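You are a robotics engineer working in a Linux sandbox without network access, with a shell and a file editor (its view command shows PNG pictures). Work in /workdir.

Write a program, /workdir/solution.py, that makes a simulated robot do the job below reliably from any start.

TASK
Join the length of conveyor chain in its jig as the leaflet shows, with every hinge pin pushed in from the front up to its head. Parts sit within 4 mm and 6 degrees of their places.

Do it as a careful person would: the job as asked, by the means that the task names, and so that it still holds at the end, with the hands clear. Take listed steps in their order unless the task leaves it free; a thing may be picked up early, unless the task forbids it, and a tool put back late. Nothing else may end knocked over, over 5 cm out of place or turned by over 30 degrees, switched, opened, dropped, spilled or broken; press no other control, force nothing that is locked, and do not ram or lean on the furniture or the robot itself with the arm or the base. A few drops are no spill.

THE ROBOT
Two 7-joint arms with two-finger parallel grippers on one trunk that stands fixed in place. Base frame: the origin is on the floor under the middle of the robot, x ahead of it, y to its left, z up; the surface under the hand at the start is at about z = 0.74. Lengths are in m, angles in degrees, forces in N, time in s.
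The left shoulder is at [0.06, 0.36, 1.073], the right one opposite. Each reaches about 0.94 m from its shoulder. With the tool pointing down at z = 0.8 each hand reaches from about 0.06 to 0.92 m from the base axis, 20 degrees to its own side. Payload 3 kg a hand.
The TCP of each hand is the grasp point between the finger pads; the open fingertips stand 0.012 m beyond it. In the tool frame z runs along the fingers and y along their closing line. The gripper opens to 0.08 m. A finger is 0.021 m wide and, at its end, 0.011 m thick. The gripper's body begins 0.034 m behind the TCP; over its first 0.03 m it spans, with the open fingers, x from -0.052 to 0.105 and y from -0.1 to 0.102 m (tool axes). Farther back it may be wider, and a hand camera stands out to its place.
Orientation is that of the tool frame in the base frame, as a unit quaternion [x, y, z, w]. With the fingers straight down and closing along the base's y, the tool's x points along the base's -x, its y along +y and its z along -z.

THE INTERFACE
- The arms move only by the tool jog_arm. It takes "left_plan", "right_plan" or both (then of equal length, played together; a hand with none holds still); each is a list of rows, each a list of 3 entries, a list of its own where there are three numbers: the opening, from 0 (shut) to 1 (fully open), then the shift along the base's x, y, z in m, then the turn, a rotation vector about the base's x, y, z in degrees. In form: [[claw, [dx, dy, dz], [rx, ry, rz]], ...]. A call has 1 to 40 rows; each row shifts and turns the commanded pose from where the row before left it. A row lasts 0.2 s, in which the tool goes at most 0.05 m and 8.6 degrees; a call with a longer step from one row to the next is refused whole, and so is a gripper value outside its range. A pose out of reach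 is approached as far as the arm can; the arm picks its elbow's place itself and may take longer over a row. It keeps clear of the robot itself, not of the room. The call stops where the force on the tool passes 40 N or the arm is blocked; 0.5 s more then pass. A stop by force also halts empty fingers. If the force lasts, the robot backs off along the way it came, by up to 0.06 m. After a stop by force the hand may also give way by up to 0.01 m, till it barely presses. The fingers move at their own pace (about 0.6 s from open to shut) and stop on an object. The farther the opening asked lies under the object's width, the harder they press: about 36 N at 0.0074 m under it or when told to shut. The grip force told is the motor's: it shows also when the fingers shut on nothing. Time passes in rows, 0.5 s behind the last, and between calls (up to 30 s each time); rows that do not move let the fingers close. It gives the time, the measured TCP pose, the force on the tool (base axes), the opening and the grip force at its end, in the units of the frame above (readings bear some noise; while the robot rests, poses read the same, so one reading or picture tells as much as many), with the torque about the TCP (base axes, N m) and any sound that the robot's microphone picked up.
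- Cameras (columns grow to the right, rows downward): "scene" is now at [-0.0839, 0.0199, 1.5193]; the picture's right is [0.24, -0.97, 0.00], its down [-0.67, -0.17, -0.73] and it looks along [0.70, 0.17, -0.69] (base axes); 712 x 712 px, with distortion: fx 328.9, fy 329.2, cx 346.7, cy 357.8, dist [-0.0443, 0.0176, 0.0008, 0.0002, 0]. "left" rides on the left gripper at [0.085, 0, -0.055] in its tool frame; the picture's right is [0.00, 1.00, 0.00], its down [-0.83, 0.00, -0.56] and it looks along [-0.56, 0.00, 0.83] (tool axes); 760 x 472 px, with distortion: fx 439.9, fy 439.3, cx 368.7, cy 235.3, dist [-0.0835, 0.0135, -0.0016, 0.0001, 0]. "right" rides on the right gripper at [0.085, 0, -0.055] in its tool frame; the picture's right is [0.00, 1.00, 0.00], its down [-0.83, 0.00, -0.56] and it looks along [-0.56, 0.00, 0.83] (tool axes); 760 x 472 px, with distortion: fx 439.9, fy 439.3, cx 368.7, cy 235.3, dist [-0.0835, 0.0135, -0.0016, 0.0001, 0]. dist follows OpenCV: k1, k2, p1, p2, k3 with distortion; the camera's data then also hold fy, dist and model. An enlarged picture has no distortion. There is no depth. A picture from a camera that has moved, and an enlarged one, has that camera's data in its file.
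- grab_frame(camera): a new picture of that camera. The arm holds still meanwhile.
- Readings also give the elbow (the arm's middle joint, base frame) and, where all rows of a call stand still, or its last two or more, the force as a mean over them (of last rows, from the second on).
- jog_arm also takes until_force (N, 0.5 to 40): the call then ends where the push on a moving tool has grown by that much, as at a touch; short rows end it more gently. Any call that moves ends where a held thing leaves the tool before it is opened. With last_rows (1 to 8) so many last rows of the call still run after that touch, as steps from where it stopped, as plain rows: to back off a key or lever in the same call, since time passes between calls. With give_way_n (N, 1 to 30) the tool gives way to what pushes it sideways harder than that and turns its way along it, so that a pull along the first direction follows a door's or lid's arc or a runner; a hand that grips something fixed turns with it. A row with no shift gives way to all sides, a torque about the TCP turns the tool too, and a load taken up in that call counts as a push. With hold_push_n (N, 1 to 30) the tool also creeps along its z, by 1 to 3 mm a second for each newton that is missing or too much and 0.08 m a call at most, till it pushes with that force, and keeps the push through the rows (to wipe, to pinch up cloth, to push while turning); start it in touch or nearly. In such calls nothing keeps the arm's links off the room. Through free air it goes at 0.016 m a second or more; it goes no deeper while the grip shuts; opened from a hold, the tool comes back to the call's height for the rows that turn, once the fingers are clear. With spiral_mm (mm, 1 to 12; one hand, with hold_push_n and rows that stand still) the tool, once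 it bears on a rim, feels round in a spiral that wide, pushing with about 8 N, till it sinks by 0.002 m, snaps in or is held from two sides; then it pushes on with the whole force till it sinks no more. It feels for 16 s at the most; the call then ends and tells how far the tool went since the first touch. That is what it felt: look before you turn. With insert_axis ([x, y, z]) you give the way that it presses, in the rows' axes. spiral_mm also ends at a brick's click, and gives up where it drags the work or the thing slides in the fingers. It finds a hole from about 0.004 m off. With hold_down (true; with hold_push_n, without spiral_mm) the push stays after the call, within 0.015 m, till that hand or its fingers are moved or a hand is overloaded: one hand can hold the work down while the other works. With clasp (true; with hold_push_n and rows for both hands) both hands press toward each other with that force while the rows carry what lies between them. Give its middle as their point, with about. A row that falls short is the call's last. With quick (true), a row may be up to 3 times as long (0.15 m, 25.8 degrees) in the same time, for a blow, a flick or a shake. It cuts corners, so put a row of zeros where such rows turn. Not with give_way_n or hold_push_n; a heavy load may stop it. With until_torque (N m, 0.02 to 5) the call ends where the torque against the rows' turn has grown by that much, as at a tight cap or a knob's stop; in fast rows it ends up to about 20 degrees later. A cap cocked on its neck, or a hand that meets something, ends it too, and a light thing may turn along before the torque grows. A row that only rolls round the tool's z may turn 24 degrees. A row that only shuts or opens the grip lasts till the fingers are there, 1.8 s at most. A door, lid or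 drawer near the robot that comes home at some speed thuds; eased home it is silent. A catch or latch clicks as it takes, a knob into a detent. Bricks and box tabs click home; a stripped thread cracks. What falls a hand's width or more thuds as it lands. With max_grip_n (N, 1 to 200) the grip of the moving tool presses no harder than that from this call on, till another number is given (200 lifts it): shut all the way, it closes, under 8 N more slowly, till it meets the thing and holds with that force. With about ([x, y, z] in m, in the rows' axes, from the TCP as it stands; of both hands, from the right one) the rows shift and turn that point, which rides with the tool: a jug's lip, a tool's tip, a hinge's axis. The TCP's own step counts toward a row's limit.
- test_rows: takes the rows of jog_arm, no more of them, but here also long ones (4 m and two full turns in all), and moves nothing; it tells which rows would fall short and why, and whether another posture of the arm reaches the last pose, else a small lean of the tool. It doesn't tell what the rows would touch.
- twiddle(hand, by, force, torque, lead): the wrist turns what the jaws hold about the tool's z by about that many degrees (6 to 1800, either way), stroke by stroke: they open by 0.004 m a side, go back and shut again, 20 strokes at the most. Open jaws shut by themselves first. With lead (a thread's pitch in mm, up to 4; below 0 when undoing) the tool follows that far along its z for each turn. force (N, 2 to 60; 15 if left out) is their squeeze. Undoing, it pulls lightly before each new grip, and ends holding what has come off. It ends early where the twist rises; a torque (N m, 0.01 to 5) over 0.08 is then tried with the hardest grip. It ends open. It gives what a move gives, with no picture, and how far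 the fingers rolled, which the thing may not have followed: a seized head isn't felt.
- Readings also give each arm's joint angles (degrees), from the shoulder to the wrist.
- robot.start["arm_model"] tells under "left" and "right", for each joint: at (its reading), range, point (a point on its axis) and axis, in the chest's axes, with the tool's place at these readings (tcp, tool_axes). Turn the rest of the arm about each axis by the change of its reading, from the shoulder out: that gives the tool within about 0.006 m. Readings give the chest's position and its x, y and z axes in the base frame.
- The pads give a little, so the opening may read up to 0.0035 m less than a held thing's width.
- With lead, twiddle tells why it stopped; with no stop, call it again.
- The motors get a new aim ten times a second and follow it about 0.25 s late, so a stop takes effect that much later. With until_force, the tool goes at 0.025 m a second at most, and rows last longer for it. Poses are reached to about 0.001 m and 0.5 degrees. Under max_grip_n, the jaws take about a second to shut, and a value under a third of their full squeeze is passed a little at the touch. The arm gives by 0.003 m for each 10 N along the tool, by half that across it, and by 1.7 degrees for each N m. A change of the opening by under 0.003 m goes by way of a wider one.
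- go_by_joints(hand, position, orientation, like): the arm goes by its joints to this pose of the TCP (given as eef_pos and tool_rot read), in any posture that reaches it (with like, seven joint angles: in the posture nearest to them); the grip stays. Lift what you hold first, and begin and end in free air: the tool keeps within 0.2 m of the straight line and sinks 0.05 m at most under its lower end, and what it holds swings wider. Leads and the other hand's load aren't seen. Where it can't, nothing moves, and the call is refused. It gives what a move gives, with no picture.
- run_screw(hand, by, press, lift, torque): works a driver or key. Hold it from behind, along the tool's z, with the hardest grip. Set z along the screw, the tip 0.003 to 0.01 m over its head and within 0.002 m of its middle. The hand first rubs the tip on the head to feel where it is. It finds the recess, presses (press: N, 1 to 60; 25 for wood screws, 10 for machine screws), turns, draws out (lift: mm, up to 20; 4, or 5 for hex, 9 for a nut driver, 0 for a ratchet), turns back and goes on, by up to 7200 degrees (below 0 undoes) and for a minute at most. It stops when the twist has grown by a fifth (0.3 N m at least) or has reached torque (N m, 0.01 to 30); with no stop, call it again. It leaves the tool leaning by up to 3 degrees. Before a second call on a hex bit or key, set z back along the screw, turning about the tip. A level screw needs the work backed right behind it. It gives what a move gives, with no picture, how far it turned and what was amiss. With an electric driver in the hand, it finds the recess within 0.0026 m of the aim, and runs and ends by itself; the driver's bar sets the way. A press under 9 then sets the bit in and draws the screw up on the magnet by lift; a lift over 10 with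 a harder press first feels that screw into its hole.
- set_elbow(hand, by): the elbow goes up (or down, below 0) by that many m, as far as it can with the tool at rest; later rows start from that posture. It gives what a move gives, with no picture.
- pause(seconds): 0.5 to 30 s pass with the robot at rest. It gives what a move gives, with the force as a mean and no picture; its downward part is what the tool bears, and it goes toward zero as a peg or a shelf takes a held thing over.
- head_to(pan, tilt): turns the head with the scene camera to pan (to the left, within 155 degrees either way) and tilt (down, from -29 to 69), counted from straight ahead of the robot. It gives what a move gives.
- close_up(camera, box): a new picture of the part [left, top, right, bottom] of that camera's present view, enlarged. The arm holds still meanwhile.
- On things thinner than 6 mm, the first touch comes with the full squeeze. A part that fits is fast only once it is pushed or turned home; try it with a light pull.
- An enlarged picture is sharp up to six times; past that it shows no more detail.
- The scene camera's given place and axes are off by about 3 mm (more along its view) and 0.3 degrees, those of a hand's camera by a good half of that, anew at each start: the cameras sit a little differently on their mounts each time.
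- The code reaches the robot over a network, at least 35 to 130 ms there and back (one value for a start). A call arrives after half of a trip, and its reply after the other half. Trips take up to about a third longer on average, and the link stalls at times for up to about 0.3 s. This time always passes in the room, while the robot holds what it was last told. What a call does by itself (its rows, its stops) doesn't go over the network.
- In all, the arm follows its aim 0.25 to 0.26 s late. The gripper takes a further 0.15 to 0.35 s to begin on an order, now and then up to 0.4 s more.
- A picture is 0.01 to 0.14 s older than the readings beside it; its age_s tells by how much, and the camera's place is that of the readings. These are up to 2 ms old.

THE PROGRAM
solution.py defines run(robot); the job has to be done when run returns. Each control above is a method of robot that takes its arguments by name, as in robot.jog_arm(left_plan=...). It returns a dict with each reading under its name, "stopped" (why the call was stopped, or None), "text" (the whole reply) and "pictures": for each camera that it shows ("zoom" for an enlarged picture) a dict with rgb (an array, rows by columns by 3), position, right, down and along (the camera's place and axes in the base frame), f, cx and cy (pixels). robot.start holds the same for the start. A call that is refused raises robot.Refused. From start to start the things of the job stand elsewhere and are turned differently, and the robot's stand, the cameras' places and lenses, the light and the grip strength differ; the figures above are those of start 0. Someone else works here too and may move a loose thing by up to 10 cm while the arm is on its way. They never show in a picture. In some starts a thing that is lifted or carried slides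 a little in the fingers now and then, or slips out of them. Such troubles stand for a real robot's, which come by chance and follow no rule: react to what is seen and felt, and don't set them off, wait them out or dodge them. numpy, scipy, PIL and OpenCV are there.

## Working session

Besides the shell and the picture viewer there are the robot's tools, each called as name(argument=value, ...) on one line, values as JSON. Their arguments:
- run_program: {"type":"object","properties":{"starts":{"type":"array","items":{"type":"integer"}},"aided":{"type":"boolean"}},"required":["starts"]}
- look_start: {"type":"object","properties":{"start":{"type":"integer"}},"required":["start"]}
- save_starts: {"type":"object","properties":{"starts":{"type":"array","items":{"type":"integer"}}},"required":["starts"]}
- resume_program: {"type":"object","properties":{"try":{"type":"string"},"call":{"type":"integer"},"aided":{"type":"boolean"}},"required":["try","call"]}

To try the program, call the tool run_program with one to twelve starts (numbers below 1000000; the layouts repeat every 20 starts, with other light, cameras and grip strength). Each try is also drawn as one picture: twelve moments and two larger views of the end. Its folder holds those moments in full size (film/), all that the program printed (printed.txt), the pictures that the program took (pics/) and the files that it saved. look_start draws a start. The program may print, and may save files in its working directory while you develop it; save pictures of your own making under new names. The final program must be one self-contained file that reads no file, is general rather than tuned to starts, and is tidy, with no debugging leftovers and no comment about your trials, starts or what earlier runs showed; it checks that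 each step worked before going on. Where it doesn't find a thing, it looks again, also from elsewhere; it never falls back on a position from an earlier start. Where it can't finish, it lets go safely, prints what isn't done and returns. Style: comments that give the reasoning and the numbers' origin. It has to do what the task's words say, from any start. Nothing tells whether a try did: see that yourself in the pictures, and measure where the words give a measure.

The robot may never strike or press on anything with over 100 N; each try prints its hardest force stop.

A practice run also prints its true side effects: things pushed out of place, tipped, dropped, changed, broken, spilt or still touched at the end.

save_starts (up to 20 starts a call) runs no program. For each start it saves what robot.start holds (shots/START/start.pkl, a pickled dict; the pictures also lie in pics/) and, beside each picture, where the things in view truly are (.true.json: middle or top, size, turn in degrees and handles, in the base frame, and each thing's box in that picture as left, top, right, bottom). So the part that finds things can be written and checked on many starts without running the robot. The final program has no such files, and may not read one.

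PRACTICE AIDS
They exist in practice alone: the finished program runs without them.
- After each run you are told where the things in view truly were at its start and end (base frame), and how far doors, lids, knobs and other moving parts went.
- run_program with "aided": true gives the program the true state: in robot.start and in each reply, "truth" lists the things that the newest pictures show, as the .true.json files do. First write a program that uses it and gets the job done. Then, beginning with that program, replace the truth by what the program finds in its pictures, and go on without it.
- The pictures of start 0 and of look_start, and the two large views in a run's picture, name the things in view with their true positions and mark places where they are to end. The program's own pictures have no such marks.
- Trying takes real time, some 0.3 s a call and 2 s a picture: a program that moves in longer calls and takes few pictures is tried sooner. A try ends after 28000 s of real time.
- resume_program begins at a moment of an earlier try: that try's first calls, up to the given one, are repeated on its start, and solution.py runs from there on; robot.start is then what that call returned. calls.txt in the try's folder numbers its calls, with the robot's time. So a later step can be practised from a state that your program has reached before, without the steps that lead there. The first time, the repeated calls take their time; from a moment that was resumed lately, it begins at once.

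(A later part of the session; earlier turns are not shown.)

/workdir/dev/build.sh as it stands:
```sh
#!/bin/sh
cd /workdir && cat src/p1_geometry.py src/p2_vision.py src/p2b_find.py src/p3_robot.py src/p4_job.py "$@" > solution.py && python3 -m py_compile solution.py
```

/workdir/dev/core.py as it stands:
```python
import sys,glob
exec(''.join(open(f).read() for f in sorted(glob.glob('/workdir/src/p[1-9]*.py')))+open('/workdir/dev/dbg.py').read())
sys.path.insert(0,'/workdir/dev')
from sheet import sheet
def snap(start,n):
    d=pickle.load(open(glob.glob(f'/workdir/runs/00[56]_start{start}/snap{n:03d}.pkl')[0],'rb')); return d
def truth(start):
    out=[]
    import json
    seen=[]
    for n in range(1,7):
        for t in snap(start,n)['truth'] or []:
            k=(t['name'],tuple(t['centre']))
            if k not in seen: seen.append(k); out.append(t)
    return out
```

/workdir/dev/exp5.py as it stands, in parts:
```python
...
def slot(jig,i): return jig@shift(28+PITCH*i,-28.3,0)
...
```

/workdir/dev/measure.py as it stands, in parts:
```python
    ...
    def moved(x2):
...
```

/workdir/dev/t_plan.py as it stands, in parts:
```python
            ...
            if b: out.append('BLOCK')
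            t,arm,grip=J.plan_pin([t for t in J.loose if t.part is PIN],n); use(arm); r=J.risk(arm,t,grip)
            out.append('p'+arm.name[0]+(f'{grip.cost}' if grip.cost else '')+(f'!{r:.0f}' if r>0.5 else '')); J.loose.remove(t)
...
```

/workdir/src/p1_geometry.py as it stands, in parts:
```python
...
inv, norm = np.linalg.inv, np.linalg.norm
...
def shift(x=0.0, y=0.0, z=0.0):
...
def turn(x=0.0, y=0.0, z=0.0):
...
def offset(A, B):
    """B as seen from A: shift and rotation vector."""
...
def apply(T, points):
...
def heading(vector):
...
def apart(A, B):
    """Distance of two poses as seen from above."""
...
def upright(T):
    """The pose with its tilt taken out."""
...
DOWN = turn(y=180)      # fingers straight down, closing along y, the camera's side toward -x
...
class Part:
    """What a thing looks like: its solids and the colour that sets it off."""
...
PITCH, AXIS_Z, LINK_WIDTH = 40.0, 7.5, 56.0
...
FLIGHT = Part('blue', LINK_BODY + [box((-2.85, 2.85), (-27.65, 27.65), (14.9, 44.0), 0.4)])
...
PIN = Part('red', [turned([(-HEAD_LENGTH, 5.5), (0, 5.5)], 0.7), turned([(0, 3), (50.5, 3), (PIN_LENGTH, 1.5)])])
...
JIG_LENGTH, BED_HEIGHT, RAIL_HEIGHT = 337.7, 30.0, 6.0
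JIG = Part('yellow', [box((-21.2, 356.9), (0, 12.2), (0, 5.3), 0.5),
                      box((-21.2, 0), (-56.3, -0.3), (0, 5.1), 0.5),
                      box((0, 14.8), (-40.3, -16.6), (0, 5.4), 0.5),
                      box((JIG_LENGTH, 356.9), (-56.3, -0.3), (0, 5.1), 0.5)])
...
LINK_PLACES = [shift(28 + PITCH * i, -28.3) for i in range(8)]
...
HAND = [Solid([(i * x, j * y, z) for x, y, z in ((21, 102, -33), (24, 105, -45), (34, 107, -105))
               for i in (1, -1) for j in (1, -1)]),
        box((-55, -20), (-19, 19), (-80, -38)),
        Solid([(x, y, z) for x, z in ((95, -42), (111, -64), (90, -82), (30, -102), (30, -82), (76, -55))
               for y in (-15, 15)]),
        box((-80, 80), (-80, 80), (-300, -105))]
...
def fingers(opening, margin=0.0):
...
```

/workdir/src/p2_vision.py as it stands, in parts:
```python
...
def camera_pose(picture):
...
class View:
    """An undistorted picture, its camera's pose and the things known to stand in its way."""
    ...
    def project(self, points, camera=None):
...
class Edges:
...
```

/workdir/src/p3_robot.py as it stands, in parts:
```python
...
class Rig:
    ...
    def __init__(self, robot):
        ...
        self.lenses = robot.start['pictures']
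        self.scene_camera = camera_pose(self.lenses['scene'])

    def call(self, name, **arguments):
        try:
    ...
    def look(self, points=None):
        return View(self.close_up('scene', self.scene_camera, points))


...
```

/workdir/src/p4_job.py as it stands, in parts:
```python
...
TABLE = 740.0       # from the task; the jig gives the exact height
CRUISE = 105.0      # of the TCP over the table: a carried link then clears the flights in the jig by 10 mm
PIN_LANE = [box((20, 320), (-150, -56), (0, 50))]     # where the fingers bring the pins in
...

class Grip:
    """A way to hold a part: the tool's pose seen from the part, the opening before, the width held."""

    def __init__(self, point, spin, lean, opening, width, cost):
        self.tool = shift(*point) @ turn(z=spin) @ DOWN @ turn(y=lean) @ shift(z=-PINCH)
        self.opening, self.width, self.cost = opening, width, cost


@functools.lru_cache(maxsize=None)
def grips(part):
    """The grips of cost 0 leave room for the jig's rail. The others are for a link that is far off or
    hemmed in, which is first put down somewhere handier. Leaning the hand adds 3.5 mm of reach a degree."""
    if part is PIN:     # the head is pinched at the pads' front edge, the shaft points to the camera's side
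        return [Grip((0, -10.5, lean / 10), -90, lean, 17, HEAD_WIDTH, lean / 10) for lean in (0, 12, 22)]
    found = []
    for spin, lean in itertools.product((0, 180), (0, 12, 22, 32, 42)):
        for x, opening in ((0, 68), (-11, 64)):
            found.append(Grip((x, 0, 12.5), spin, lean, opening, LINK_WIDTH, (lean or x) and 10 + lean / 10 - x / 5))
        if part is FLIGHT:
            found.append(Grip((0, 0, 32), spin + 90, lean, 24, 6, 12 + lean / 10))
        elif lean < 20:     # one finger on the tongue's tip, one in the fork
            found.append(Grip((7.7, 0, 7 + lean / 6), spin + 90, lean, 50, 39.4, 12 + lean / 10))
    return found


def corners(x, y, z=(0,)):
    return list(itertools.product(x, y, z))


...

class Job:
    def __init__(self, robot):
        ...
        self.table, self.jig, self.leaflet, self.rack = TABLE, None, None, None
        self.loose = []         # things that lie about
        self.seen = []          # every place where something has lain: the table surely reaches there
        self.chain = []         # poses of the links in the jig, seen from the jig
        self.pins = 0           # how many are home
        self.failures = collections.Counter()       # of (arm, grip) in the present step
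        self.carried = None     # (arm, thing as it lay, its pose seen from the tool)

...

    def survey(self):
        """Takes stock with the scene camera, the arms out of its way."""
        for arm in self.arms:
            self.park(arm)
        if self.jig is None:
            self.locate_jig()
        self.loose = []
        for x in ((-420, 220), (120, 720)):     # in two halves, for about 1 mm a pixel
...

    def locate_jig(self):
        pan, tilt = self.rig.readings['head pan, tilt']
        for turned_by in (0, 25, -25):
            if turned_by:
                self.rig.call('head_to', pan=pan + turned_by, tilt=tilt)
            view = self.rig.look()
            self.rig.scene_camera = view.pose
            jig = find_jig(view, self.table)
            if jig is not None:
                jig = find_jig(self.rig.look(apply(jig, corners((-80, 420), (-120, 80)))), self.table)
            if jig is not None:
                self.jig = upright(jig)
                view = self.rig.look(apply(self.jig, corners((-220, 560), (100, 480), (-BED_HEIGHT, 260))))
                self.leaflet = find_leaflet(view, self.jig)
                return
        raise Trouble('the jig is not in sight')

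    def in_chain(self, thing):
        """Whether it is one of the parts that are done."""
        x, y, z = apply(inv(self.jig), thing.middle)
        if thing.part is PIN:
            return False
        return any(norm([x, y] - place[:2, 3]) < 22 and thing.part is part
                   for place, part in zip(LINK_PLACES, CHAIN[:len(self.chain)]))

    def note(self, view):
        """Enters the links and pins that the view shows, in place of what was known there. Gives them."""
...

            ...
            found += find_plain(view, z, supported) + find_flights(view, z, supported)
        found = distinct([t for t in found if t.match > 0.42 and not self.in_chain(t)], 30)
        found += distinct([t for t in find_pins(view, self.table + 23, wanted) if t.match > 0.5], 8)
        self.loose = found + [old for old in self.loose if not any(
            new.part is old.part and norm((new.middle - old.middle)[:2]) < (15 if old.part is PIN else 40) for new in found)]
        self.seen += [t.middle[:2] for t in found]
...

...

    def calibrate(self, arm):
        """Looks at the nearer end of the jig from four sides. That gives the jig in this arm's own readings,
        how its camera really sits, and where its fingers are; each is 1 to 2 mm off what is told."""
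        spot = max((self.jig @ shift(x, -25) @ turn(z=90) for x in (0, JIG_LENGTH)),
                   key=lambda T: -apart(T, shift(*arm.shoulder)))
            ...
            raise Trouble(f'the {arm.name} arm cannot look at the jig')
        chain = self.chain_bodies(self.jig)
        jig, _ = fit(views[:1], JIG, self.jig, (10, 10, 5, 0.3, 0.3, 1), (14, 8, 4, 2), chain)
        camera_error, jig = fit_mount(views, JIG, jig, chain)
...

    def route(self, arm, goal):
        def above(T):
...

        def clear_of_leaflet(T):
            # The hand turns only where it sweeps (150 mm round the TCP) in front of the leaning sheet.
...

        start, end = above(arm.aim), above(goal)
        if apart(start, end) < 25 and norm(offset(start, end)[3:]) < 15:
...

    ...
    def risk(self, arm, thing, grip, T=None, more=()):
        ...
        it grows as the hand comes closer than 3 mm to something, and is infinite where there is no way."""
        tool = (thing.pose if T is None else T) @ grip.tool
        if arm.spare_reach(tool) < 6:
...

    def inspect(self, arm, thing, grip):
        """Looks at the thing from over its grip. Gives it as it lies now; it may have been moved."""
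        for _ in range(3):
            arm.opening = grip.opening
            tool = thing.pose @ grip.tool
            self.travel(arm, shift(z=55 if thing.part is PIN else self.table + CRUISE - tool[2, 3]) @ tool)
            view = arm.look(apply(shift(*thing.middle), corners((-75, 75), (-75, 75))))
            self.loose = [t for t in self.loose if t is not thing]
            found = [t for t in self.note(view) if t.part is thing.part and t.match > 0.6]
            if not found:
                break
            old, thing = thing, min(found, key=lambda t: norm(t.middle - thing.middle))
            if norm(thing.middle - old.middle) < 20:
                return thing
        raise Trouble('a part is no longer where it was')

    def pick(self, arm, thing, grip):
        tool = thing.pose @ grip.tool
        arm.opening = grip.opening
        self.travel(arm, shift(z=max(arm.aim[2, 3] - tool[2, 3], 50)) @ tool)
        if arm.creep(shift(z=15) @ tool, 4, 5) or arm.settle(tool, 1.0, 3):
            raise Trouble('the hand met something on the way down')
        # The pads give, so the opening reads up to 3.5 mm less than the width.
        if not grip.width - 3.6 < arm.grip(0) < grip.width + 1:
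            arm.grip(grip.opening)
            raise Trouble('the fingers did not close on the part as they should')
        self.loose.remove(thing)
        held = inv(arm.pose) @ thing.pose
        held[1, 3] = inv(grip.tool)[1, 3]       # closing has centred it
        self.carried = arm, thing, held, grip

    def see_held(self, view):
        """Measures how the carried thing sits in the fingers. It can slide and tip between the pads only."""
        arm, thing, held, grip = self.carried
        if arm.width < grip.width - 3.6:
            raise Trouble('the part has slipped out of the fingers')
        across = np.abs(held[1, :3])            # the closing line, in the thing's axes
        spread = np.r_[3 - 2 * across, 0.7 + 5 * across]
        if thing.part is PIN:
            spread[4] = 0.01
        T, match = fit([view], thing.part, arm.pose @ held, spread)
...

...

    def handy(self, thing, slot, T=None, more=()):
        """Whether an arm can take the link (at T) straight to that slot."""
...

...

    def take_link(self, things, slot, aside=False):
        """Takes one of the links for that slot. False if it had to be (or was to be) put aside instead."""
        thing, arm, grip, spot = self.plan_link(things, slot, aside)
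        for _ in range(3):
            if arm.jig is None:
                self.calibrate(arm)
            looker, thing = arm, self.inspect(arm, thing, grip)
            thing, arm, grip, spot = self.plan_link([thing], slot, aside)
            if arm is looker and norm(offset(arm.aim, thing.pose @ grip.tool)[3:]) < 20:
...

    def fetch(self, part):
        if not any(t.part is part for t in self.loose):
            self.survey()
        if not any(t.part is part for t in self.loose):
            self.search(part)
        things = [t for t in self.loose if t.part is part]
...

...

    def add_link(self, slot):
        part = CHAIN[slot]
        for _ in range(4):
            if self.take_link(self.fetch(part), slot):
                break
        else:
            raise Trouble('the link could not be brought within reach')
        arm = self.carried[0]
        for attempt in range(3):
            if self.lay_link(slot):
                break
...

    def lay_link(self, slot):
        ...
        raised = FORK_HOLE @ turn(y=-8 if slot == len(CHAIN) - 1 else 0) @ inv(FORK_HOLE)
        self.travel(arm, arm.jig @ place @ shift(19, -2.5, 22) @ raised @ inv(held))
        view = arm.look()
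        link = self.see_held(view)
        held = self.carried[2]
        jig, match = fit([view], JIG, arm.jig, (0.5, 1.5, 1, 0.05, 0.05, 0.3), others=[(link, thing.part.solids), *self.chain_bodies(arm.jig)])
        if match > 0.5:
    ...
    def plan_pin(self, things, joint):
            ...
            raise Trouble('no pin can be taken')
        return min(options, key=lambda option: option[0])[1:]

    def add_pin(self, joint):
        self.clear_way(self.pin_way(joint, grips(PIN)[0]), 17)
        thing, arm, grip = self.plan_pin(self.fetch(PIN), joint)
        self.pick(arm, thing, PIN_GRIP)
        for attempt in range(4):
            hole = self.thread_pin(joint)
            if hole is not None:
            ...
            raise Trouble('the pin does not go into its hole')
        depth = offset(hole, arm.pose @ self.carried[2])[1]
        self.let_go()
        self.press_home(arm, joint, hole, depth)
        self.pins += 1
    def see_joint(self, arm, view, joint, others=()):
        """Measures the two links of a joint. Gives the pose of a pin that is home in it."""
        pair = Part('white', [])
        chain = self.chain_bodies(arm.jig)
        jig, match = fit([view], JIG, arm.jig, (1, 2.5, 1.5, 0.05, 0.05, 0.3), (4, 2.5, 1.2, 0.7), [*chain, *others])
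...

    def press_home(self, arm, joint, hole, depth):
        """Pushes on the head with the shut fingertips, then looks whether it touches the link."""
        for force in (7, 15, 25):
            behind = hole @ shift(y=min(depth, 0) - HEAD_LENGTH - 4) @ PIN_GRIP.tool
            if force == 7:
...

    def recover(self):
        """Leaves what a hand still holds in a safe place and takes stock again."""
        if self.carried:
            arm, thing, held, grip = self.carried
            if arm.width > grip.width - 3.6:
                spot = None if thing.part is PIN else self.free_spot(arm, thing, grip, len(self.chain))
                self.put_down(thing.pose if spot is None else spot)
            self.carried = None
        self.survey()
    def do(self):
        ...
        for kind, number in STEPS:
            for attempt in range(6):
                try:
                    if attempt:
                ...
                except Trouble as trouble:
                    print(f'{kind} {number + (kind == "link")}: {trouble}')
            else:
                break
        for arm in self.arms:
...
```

```bash
cd /workdir && python3 - <<'EOF'
p='src/p4_job.py'; s=open(p).read()
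old=s[s.index("    found = []\n    for spin, lean in itertools.product((0, 180), (0, 12"):s.index("def corners(")]
new='''    found = []
    for spin, lean in itertools.product((0, 180), (0, 10, -10, 20, -20, 30, -30, 42)):
        cost = 10 + abs(lean) / 10
        found.append(Grip((0, 0, 12.5), spin, lean, 68, LINK_WIDTH, cost if lean else 0))
        found.append(Grip((-11, 0, 12.5), spin, lean, 64, LINK_WIDTH, cost + 2))        # by the fork
        if part is FLIGHT:
            found.append(Grip((0, 0, 32), spin + 90, lean, 24, 6, cost + 2))            # by the flight
        elif abs(lean) < 25:        # one finger on the tongue's tip, one in the fork, which is 28 mm wide
            found.append(Grip((7.7, 0, 7.5 + abs(lean) / 8), spin + 90, lean, 50, 39.4, cost + 2 + abs(lean) / 5))
    return found


'''
s=s.replace(old,new); open(p,'w').write(s)
EOF
export OMP_NUM_THREADS=1; (python3 dev/t_plan.py 0 1 2 3 4 5 6 7 8 9 > /tmp/a.txt 2>&1 &  python3 dev/t_plan.py 10 11 12 13 14 15 16 17 18 19 > /tmp/b.txt 2>&1; wait); cat /tmp/a.txt /tmp/b.txt | sed 's/!4//g'
```

```text
0 L245 L350 pl L261 L284 pl1.2 pl1.2 L326 L140 pr pr [l c0.0 r93 [140, 77]>35] L85 [l c12.0 r163 [-81, 30]>35] L188 pr pr 1.9
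1 L306 L200 pr R254 L89 pr pr L200 L284 pr pr L222 [l c12.0 r51 [125, 82]>50] L28 pr pr 1.2
2 L294 L121 pl L318 L403 pl pl1.2 L114 [l c12.0 r334 [-28, -95]>37] L360 pl2.2!3 pr R162 L28 pr pr 1.6
3 L72 L39 pr R340 L259 pr pr L141 [l c0.0 r368 [-243, -133]>44] L363 pr pr L31 [l c0.0 r313 [60, -145]>44] L276 pr pr 1.2
4 L346 L92 pr R206 R268 pr pr R113 [l c0.0 r300 [-159, -66]>35] L302 pr pr L192 L148 pr pr 1.0
5 [l c12.0 r159 [54, 49]>39] L351 L90 pl L234 L146 pl1.2!3 pr [r c0.0 r223 [160, -164]>42] L262 L143 pr pr [l c0.0 r368 [-153, -132]>42] L337 [l c15.0 r54 [-124, 218]>43] L69 pr pr 2.2
6 L330 L200 pr R63 L266 pr pr [l c0.0 r154 [-108, 123]>33] L145 L285 pr pr [r c11.0 r73 [87, 111]>40] R97 [l c12.0 r117 [-71, 214]>39] L97 pr pr 1.9
7 L252 L83 pl2.2 L251 L262 pr2.2!3 pr L34!6 [l c14.0 r28 [-80, 176]>59] L20 pr pr L47 [l c0.0 r246 [144, -157]>31] R120 pr pr 1.8
8 L299 L382 pl L294 L441 pl pl L466 [l c0.0 r117 [-89, 228]>55] L167 pl pl1.2 L278 L134 pr pr 1.7
9 L418 L332 pl L217 L150 pl pl L391 [l c0.0 r174 [37, 109]>36] L203 pl pl1.2 R230 [r c12.0 r83 [210, 82]>41] R107 pr pr 3.3
10 L434 L152 pl L310 L238 pl1.2 pr R94 L183 pr pr R330 L52 pr pr 1.2
11 L336 L73 pl1.2 L255 L246 pr pr R237 L321 pr pr L38 [l c0.0 r214 [-204, -29]>36] L239 pr pr 1.5
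12 R365 R68 pr R125 R14 pr pr [r c12.0 r158 [19, 82]>94] R95 R227 pr pr [r c12.0 r211 [132, 80]>43] R243 no link can be taken[(array([ 914., -307.,  748.]), 132)] 3.0
13 L373 [l c0.0 r247 [-115, 43]>46] L288 pl L419 L373 pl pl L211 [l c13.0 r80 [-63, 282]>114] L109 pl1.2!3 pr R234 [r c12.0 r125 [222, 59]>32] R132 pr pr 1.6
14 L357 L38 pl L418 L88 pl pl L380 [l c0.0 r332 [-178, -43]>34] L315 pl1.2 pr [l c0.0 r448 [-177, -167]>32] L434 [l c12.0 r107 [24, 166]>31] L118 pr pr 1.6
15 L354 L254 pr L297 L89 pr pr L45 [l c12.0 r32 [197, 151]>51] L17 pr pr L37 [l c12.0 r212 [222, -143]>34] L178 pr pr 1.8
16 L39 L307 pr L315 L137 pr pr L274 L81 pr pr [r c11.0 r44 [30, -119]>46] R103 [l c13.0 r20 [-115, 241]>77] L17 pr pr 2.0
17 L398 L221 pl L415 L308 pl1.2 pr R69 L427 pr pr L204 [l c15.0 r86 [199, 51]>35] L86 pr pr 4.2
18 L361 L59 pr R339 R160 pr pr L296 L191 pr pr L259 [l c11.0 r292 [67, -85]>51] L285 pr pr 2.3
19 L247 L117 pr R62 R282 pr pr L17 L327 pr pr [l c0.0 r220 [-235, -36]>37] L214 [l c0.0 r87 [-241, 100]>30] L114 pr pr 1.1
```

```bash
cd /workdir && sed -i 's/for s,xy in .*/for s,xy in ((32,(914,-307)),):/' dev/t_why.py && python3 dev/t_why.py; python3 - <<'EOF'
import pickle
st=pickle.load(open('/workdir/shots/12/start.pkl','rb'))
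import pprint; pprint.pprint(st['arm_model']['right'],width=200); print(st['chest position'],st['chest axes'])
EOF
```

```text
32 [-210.53  154.37  -30.     -0.     -0.    -93.27] [-351.57    0.64   -0.      0.      0.    -95.27]
   right c12.0 open50 roll -218 reach -1 leaflet 4 40 risk inf 
   right c15.0 open50 roll -218 reach -1 leaflet 3 13 risk inf 
   right c15.0 open50 roll -218 reach -1 leaflet 3 58 risk inf 
   right c12.0 open68 roll -128 reach -20 leaflet 5 25 risk inf 
   right c18.0 open50 roll -218 reach -1 leaflet -6 -6 risk inf 
   right c18.0 open50 roll -218 reach -1 leaflet 3 71 risk inf 
   right c13.0 open68 roll -128 reach -7 leaflet 4 28 risk inf 
   right c15.0 open64 roll -129 reach -13 leaflet 4 25 risk inf 
   right c14.2 open68 roll -128 reach 3 leaflet 3 32 risk inf 
   right c16.2 open64 roll -129 reach -3 leaflet 3 28 risk inf 
   right c12.0 open68 roll 52 reach -20 leaflet 5 25 risk inf 
   right c18.0 open50 roll -38 reach -5 leaflet -6 -6 risk inf 
   right c13.0 open68 roll 52 reach -7 leaflet 4 28 risk inf 
   right c15.0 open64 roll 51 reach -13 leaflet 4 25 risk inf 
{'at': [-34.61, -23.85, 1.52, 149.97, 0.76, 53.92, -33.65],
 'axis': [[0.0, 0.0, 1.0], [0.5679, 0.8231, 0.0], [-0.3329, 0.2297, 0.9146], [0.5477, 0.8366, -0.0108], [0.6724, -0.4478, -0.5894], [0.5543, 0.8323, 0.0], [-0.0005, 0.0003, -1.0]],
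 'point': [[0.06, -0.36, 0.0], [0.06, -0.36, 0.0], [-0.0452, -0.2874, 0.289], [0.0181, -0.3284, 0.3224], [0.3174, -0.5264, 0.1627], [0.3174, -0.5264, 0.1627], [0.3906, -0.5752, 0.0556]],
 'range': [[-164.0, 164.0], [-99.0, 99.0], [-164.0, 164.0], [6.0, 174.0], [-164.0, 164.0], [-33.0, 179.0], [-209.0, 119.0]],
 'slides': [False, False, False, False, False, False, False],
 'tcp': [0.3906, -0.5752, -0.0444],
 'tool_axes': [[-1.0, 0.0002, 0.0005], [0.0002, 1.0, 0.0003], [-0.0005, 0.0003, -1.0]]}
[0.0001, -0.0002, 1.0731] [[1.0, 0.0, 0.0], [0.0, 1.0, 0.0], [0.0, 0.0, 1.0]]
```

```bash
cd /workdir && python3 - <<'EOF'
p='src/p4_job.py'; s=open(p).read()
def rep(a,b,new):
    global s
    i=s.index(a); j=s.index(b,i) if b else len(s)
    s=s[:i]+new+s[j:]
def sub(a,b):
    global s
    assert a in s,a
    s=s.replace(a,b)
rep('class Grip:','@functools','''class Grip:
    """A way to hold a part: the tool's pose seen from the part, the opening before, the width held."""

    def __init__(self, point, spin, lean, opening, width, cost, slack=0):
        self.tool = shift(*point) @ turn(z=spin) @ DOWN @ turn(y=lean) @ shift(z=-PINCH)
        self.opening, self.cost = opening, cost
        self.widths = width - slack - 3.6, width + slack + 1        # the pads give by up to 3.5 mm

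    def holds(self, width):
        return self.widths[0] < width < self.widths[1]


''')
sub('''cost + 2 + abs(lean) / 5))
''','''cost + 2 + abs(lean) / 5))
        # As a last resort: a link is 73 mm across its corners, so the open hand goes over it at any heading.
        found += [Grip((-4, 0, 11.5), spin + skew, lean, 80, LINK_WIDTH, cost + 12, 20) for skew in range(20, 180, 20)]
''')
sub("CRUISE = 105.0      # of the TCP over the table: a carried link then clears the flights in the jig by 10 mm",
    "CRUISE = 85.0       # of fingers and load over the table: 10 mm more than the flights in the jig")
rep('    def survey(','        self.loose = []\n        for x in','''    def survey(self):
        """Takes stock with the scene camera, the arms out of its way."""
        if self.jig is None:
            self.locate_jig()
        for arm in self.arms:
            self.park(arm)
''')
rep('    def locate_jig(','    def in_chain(','''    def locate_jig(self):
        """Finds the jig with the scene camera and measures it with a hand's. The difference, up to 10 mm, is
        the scene camera's error, which is then taken out of all its pictures."""
        for arm in self.arms:
            self.park(arm)
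        pan, tilt = self.rig.robot.start['head pan, tilt']
        for turned_by in (0, 25, -25):
            self.rig.call('head_to', pan=pan + turned_by, tilt=tilt)
            view = self.rig.look()
            self.rig.scene_camera = view.pose
            seen = find_jig(view, self.table)
            if seen is not None:
                seen = find_jig(self.rig.look(apply(seen, corners((-80, 420), (-120, 80)))), self.table)
            if seen is not None:
                break
        else:
            raise Trouble('the jig is not in sight')
        seen = upright(seen)
        leaflet = find_leaflet(self.rig.look(apply(seen, corners((-220, 560), (100, 480), (-BED_HEIGHT, 260)))), seen)
        self.leaflet = leaflet
        arm = max(self.arms, key=lambda arm: arm.spare_reach(seen @ DOWN))
        self.calibrate(arm, seen)
        self.rig.scene_error = arm.jig @ inv(seen)
        self.jig, self.leaflet = arm.jig, self.rig.scene_error @ leaflet

''')
sub("    def calibrate(self, arm):","    def calibrate(self, arm, guess):")
sub("spot = max((self.jig @ shift(x, -25)","spot = max((guess @ shift(x, -25)")
sub("chain = self.chain_bodies(self.jig)\n        jig, _ = fit(views[:1], JIG, self.jig,","chain = self.chain_bodies(guess)\n        jig, _ = fit(views[:1], JIG, guess,")
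sub('''        found = distinct([t for t in found if t.match > 0.42 and not self.in_chain(t)], 30)
        found += distinct([t for t in find_pins(view, self.table + 23, wanted) if t.match > 0.5], 8)
''','''        found = distinct([t for t in found if t.match > 0.42 and not self.in_chain(t)], 30)
        found += distinct([t for t in find_pins(view, self.table + 23, wanted) if t.match > 0.5], 8)
        found = [t for t in found if view.inside(view.project(apply(t.pose, t.part.points))).all()]
''')
rep('    def route(','        def clear_of_leaflet','''    def aloft(self, arm, T):
        """The pose raised so that the hand and its load pass over everything on the table."""
        points = [solid.points for solid in HAND + fingers(80)]
        if self.carried and self.carried.arm is arm:
            points.append(apply(self.carried.pose, self.carried.thing.part.points))
        return shift(z=max(0, self.table + CRUISE - apply(T, np.concatenate(points))[:, 2].min())) @ T

    def route(self, arm, goal):
''')
sub("start, end = above(arm.aim), above(goal)","start, end = self.aloft(arm, arm.aim), self.aloft(arm, goal)")
sub("self.carried = None     # (arm, thing as it lay, its pose seen from the tool)","self.carried = None")
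sub("class Job:","""class Load:
    \"\"\"What a hand carries: the thing as it lay, and its pose seen from the tool.\"\"\"

    def __init__(self, arm, thing, grip, T):
        self.arm, self.thing, self.grip, self.pose = arm, thing, grip, T

    def tool(self, T):
        \"\"\"Where the tool is when the thing is at T.\"\"\"
        return T @ inv(self.pose)


class Job:""")
rep('    def inspect(','    def handy(','''    def inspect(self, arm, thing, grip):
        """Looks at the thing from over its grip. Gives it as it lies now; it may have been moved."""
        arm.opening = grip.opening
        self.travel(arm, self.aloft(arm, shift(z=55) @ thing.pose @ grip.tool))
        self.loose = [t for t in self.loose if t is not thing]
        found = [t for t in self.note(arm.look()) if t.part is thing.part and t.match > 0.55]
        if not found:
            raise Trouble('a part is no longer where it was')
        return min(found, key=lambda t: norm(t.middle - thing.middle))

    def take(self, things, plan):
        """Picks up one of the things, as plan(things) says once the hand's camera has seen it from there."""
        thing, arm, grip, spot = plan(things)
        for _ in range(4):
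            if arm.jig is None:
                self.calibrate(arm, self.jig)
            self.trying = arm, grip
            looker, thing = arm, self.inspect(arm, thing, grip)
            thing, arm, grip, spot = plan([thing])
            tool = thing.pose @ grip.tool
            if arm is looker and apart(arm.aim, tool) < 25 and norm(offset(arm.aim, tool)[3:]) < 15:
                break
        else:
            raise Trouble('the part cannot be made out')
        self.trying, arm.opening = (arm, grip), grip.opening
        self.travel(arm, shift(z=arm.aim[2, 3] - tool[2, 3]) @ tool)
        if arm.creep(shift(z=12) @ tool, 4, 5) or arm.settle(tool, 1.0, 3):
            raise Trouble('the hand met something on the way down')
        if not grip.holds(arm.grip(0)):
            arm.grip(grip.opening)
            raise Trouble('the fingers did not close on the part as they should')
        self.loose.remove(thing)
        held = inv(arm.pose) @ thing.pose
        held[1, 3] = inv(grip.tool)[1, 3]       # closing has centred it
        self.carried, self.trying = Load(arm, thing, grip, held), None
        return spot

    def see_held(self, view):
        """Measures how the carried thing sits in the fingers. It can slide and tip between the pads only."""
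        load = self.carried
        arm, part = load.arm, load.thing.part
        if not load.grip.holds(arm.width):
            raise Trouble('the part has slipped out of the fingers')
        across = np.abs(load.pose[1, :3])       # the closing line, in the thing's axes
        spread = np.r_[3 - 2 * across, 0.7 + 5 * across]
        if part is PIN:
            spread[4] = 0.01
        T, match = fit([view], part, arm.pose @ load.pose, spread)
        if match < 0.75:
            pivot = arm.pose @ shift(z=PINCH)
            slips = itertools.product((-6, 0, 6), (-5, 0, 5), (-24, -12, 0, 12, 24))
            guesses = [pivot @ shift(x, 0, z) @ turn(y=tip) @ inv(pivot) @ arm.pose @ load.pose for x, z, tip in slips]
            T, match = fit([view], part, best_fit([view], part, [T] + guesses, spread, (4, 2, 1))[0], spread)
        if match < 0.5:
            raise Trouble('the carried part is not to be made out')
        load.pose = inv(arm.pose) @ T
        return T

    def put_down(self, T):
        """Sets the carried thing down at T, by touch."""
        load = self.carried
        self.travel(load.arm, shift(z=25) @ load.tool(T))
        if not load.arm.creep(shift(z=6) @ load.tool(T), 2, 3):
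            load.arm.feel((0, 0, -12), 2, 0.7)
        self.let_go()
        self.loose.append(Thing(load.thing.part, T))

    def let_go(self):
        self.carried.arm.grip(self.carried.grip.opening)
        self.carried = None

''')
rep('    def take_link(','    def fetch(','''    def take_link(self, things, slot, aside=False):
        """Takes one of the links for that slot. False if it had to be (or was to be) put aside instead."""
        spot = self.take(things, lambda things: self.plan_link(things, slot, aside))
        if spot is not None:
            self.put_down(spot)
        return spot is None

''')
rep('    def add_link(','        for attempt in range(3):\n            if self.lay_link','''    def add_link(self, slot):
        things = self.fetch(CHAIN[slot])
        for _ in range(4):
            if self.take_link(things, slot):
                break
            things = self.loose[-1:]
        else:
            raise Trouble('the link could not be brought within reach')
        arm = self.carried.arm
''')
sub('''        arm, thing, held, grip = self.carried
        place = LINK_PLACES[slot]''','''        load, place = self.carried, LINK_PLACES[slot]
        arm, thing = load.arm, load.thing''')
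sub("self.travel(arm, arm.jig @ place @ shift(19, -2.5, 22) @ raised @ inv(held))","self.travel(arm, load.tool(arm.jig @ place @ shift(19, -2.5, 22) @ raised))")
sub("        held = self.carried[2]\n        jig, match","        held = load.pose\n        jig, match")
sub("return min(options, key=lambda option: option[0])[1:]","return *min(options, key=lambda option: option[0])[1:], None")
rep("        thing, arm, grip = self.plan_pin(","        for attempt in range(4):\n            hole","""        self.take(self.fetch(PIN), lambda things: self.plan_pin(things, joint))
        load = self.carried
""")
sub('''        depth = offset(hole, arm.pose @ self.carried[2])[1]
        self.let_go()
        self.press_home(arm, joint, hole, depth)''','''        depth = offset(hole, load.arm.pose @ load.pose)[1]
        self.let_go()
        self.press_home(load.arm, load.grip, joint, hole, depth)''')
sub("        pair = Part('white', [])\n","")
sub('''        arm, thing, held, grip = self.carried
        self.travel(arm, self.hole(arm.jig, joint) @ shift(0, 3, 52) @ inv(held))''','''        arm = self.carried.arm
        self.travel(arm, self.carried.tool(self.hole(arm.jig, joint) @ shift(0, 3, 52)))''')
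sub("held = self.carried[2]","held = self.carried.pose")
sub("def press_home(self, arm, joint, hole, depth):","def press_home(self, arm, grip, joint, hole, depth):")
s=s.replace("PIN_GRIP.tool","grip.tool")
rep('    def recover(','        self.survey()\n\n    def do','''    def recover(self):
        """Leaves what a hand still holds in a safe place and takes stock again."""
        load = self.carried
        if load and load.arm.width > load.grip.widths[0]:
            spot = None if load.thing.part is PIN else self.free_spot(load.arm, load.thing, load.grip, len(self.chain))
            self.put_down(load.thing.pose if spot is None else spot)
        self.carried = None
''')
sub("                    print(f'{kind} {number + (kind == \"link\")}: {trouble}')\n","                    print(f'{kind} {number + (kind == \"link\")}: {trouble}')\n                    self.failures[self.trying] += 1\n")
sub("            for attempt in range(6):\n","            self.failures.clear()\n            for attempt in range(6):\n")
sub("        self.failures = coll","        self.trying = None\n        self.failures = coll")
open(p,'w').write(s)
p='src/p3_robot.py'; s=open(p).read()
sub("        self.scene_camera = camera_pose(self.lenses['scene'])\n","        self.scene_camera = camera_pose(self.lenses['scene'])\n        self.scene_error = np.eye(4)\n")
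sub("        return View(self.close_up('scene', self.scene_camera, points))","        view = View(self.close_up('scene', self.scene_camera, points))\n        view.pose = self.scene_error @ view.pose\n        return view")
open(p,'w').write(s)
EOF
sed -i 's/t,arm,grip=J.plan_pin/t,arm,grip,_=J.plan_pin/' dev/t_plan.py; python3 dev/t_plan.py 12
cat > dev/dbg.py <<'EOF'


# ---- development only ----
import pickle, sys, time
np.set_printoptions(precision=2, suppress=True, linewidth=200)
_n = [0]
_log = []
def say(*a):
    with open('log.txt', 'a') as f: print(f'[{_n[0]}]', *a, file=f)
_call = Rig.call
def _logged(self, name, **a):
    r = _call(self, name, **a); _n[0] += 1
    if name == 'jog_arm':
        side = 'left' if 'left_plan' in a else 'right'; rows = a[side + '_plan']
        d = np.sum([row[1] for row in rows], 0) * 1000
        say(f"   t{r['clock']:.0f} {side[0]} rows {len(rows)} d{d.round(1)} uf {a.get('until_force')} -> {np.array(r[side + '_eef_pos']) * 1000} F{np.array(r[side + '_force']).round(1)} w{r[side + '_width'] * 1000:.1f} j{np.round(r[side + '_joint angles']).astype(int).tolist()}", ('STOP ' + r['stopped'][:90]) if r['stopped'] else '', r.get('sound') or '')
    return r
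Rig.call = _logged
_vinit = View.__init__
def _vi(self, picture, *a, **k):
    _vinit(self, picture, *a, **k); self.no = _n[0]; self.picture = picture; self.drawn = None
View.__init__ = _vi
def overlay(view, things, name=None, others=()):
    if view.drawn is None: view.drawn = np.clip(view.rgb[:, :, ::-1] * 1.15, 0, 255).astype(np.uint8).copy()
    im = view.drawn
    for part, T in things:
        e = Edges(view, part, T, 0.7, others)
        if not len(e.points): continue
        m = np.abs(e.misses(T))
        for p, d in zip(view.project(apply(T, e.points)), m):
            cv2.circle(im, tuple((p * 16).astype(int).tolist()), 16, (0, 255, 0) if d < 0.3 else (255, 0, 255), -1, cv2.LINE_AA, 4)
    if name is not None: cv2.imwrite(f'ov_{view.no:03d}{name}.jpg', im)
    return im
EOF
cat > dev/hooks.py <<'EOF'
def _wrapfit(name):
    inner = globals()[name]
    def outer(views, part, guess, *a, **k):
        T, m = inner(views, part, guess, *a, **k)
        caller = sys._getframe(1).f_code.co_name
        if hasattr(Job, caller):
            g = guess[0] if isinstance(guess, list) else guess
            say(f' {caller} {name} {part.colour} match {m:.2f} off {offset(g, T)}')
            if part.colour != 'black': overlay(views[0], [(part, T)], '', k.get('others', a[2] if len(a) > 2 else ()))
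        return T, m
    globals()[name] = outer
_wrapfit('fit'); _wrapfit('best_fit')
def _hook(name, after=None):
    inner = getattr(Job, name)
    def outer(self, *a, **k):
        if after is None: say(name.upper(), *[x for x in a if isinstance(x, (int, str))])
        try: r = inner(self, *a, **k)
        except Trouble as e:
            if not hasattr(e, 'told'): e.told = 1; say('TROUBLE in', name, e); print(f'[{_n[0]}]', end=' ')
            raise
        if after: after(self, r, *a)
        return r
    setattr(Job, name, outer)
for _name in ('survey', 'add_link', 'add_pin', 'lay_link', 'thread_pin', 'press_home', 'put_down', 'recover', 'search'): _hook(_name)
def _noted(J, found, view):
    overlay(view, [(t.part, t.pose) for t in found], '')
    say(' noted', [(t.part.colour[0], *t.middle.round().astype(int).tolist(), round(heading(t.pose[:, 0])), round(float(t.match), 2)) for t in found])
_hook('note', _noted)
_hook('calibrate', lambda J, r, arm, g: say(' calibrated', arm.name, 'cam', offset(np.eye(4), arm.camera_error), 'fing', arm.finger_error[:3, 3], 'jig', arm.jig[:3, 3], offset(g, arm.jig)))
_plan = lambda J, r, *a: say(' plan', r[0].middle.round(), r[1].name, f'cost {r[2].cost} open {r[2].opening} risk {J.risk(r[1], r[0], r[2]):.1f} reach {r[1].spare_reach(r[0].pose @ r[2].tool):.0f}', None if r[3] is None else r[3][:2, 3].round())
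_hook('plan_link', _plan); _hook('plan_pin', _plan)
_hook('see_held', lambda J, r, *a: say(' held', offset(inv(J.carried.grip.tool), J.carried.pose)))
_hook('see_head', lambda J, r, *a: say(f' head {r:.2f}'))
_do = Job.do
def _done(J):
    try: _do(J)
    finally: print('links', len(J.chain), 'pins', J.pins)
Job.do = _done
EOF
dev/build.sh dev/dbg.py dev/hooks.py
```

```text
12 R365 R68 pr R125 R14 pr pr [r c12.0 r158 [19, 82]>94] R95 R227 pr pr [r c12.0 r211 [132, 80]>43] R243 [r c25.0 r19 [-211, 154]>81] R24 pr!2 pr 3.4
```

run_program(starts=[1])

```text
start 1: the program ran to its end; ended at 1154 s after 609 calls; force stops 0; side effects: chain pin is still touched; picture: runs/010_start1/film.png
truly, at the start (base frame, m): plain link middle [0.522, 0.209, 0.748], turned -101.0 degrees; flight link middle [0.649, 0.275, 0.762], turned 83.0 degrees; plain link middle [0.768, 0.372, 0.748], turned -43.0 degrees; plain link middle [0.645, 0.471, 0.748], turned -160.0 degrees; plain link middle [0.54, 0.047, 0.748], turned 39.0 degrees; flight link middle [0.568, 0.331, 0.762], turned 2.0 degrees; plain link middle [0.515, -0.069, 0.748], turned -62.0 degrees; plain link middle [0.743, 0.043, 0.748], turned 126.0 degrees; hinge pin middle [0.752, -0.161, 0.763], turned -90.0 degrees; hinge pin middle [0.752, -0.191, 0.763], turned -90.0 degrees; hinge pin middle [0.752, -0.219, 0.763], turned -90.0 degrees; hinge pin middle [0.752, -0.251, 0.763], turned -90.0 degrees; hinge pin middle [0.752, -0.279, 0.763], turned -90.0 degrees; hinge pin middle [0.752, -0.311, 0.763], turned -90.0 degrees; hinge pin middle [0.752, -0.339, 0.763], turned -90.0 degrees
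truly, at the end (base frame, m): plain link middle [0.635, 0.022, 0.778], turned -90.0 degrees; flight link middle [0.635, 0.102, 0.792], turned -90.0 degrees; plain link middle [0.768, 0.372, 0.748], turned -43.0 degrees; plain link middle [0.635, -0.018, 0.778], turned -90.0 degrees; plain link middle [0.635, 0.141, 0.778], turned -90.0 degrees; flight link middle [0.635, -0.059, 0.792], turned -90.0 degrees; plain link middle [0.635, 0.062, 0.778], turned -90.0 degrees; plain link middle [0.743, 0.043, 0.748], turned 126.0 degrees; hinge pin middle [0.63, 0.082, 0.777], turned -90.0 degrees; hinge pin middle [0.63, 0.042, 0.777], turned -90.0 degrees; hinge pin middle [0.63, 0.002, 0.777], turned -90.0 degrees; hinge pin middle [0.306, -0.657, 1.079], turned 37.0 degrees; hinge pin middle [0.752, -0.31, 0.763], turned -89.0 degrees; hinge pin middle [0.752, -0.339, 0.763], turned -90.0 degrees
[95] pin 1: the pin does not go into its hole
[239] pin 3: the pin does not go into its hole
[283] pin 3: the pin does not go into its hole
[326] pin 3: the pin does not go into its hole
[356] link 5: a part is no longer where it was
[360] link 5: the right arm stopped: out of reach
[443] pin 4: the pin does not go into its hole
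[467] pin 4: link 5 is not in its place
[502] pin 4: the pin sits badly in the fingers
[541] pin 4: the pin sits badly in the fingers
[573] pin 4: link 4 is not in its place
[608] pin 4: the pin sits badly in the fingers
links 6 pins 3
```

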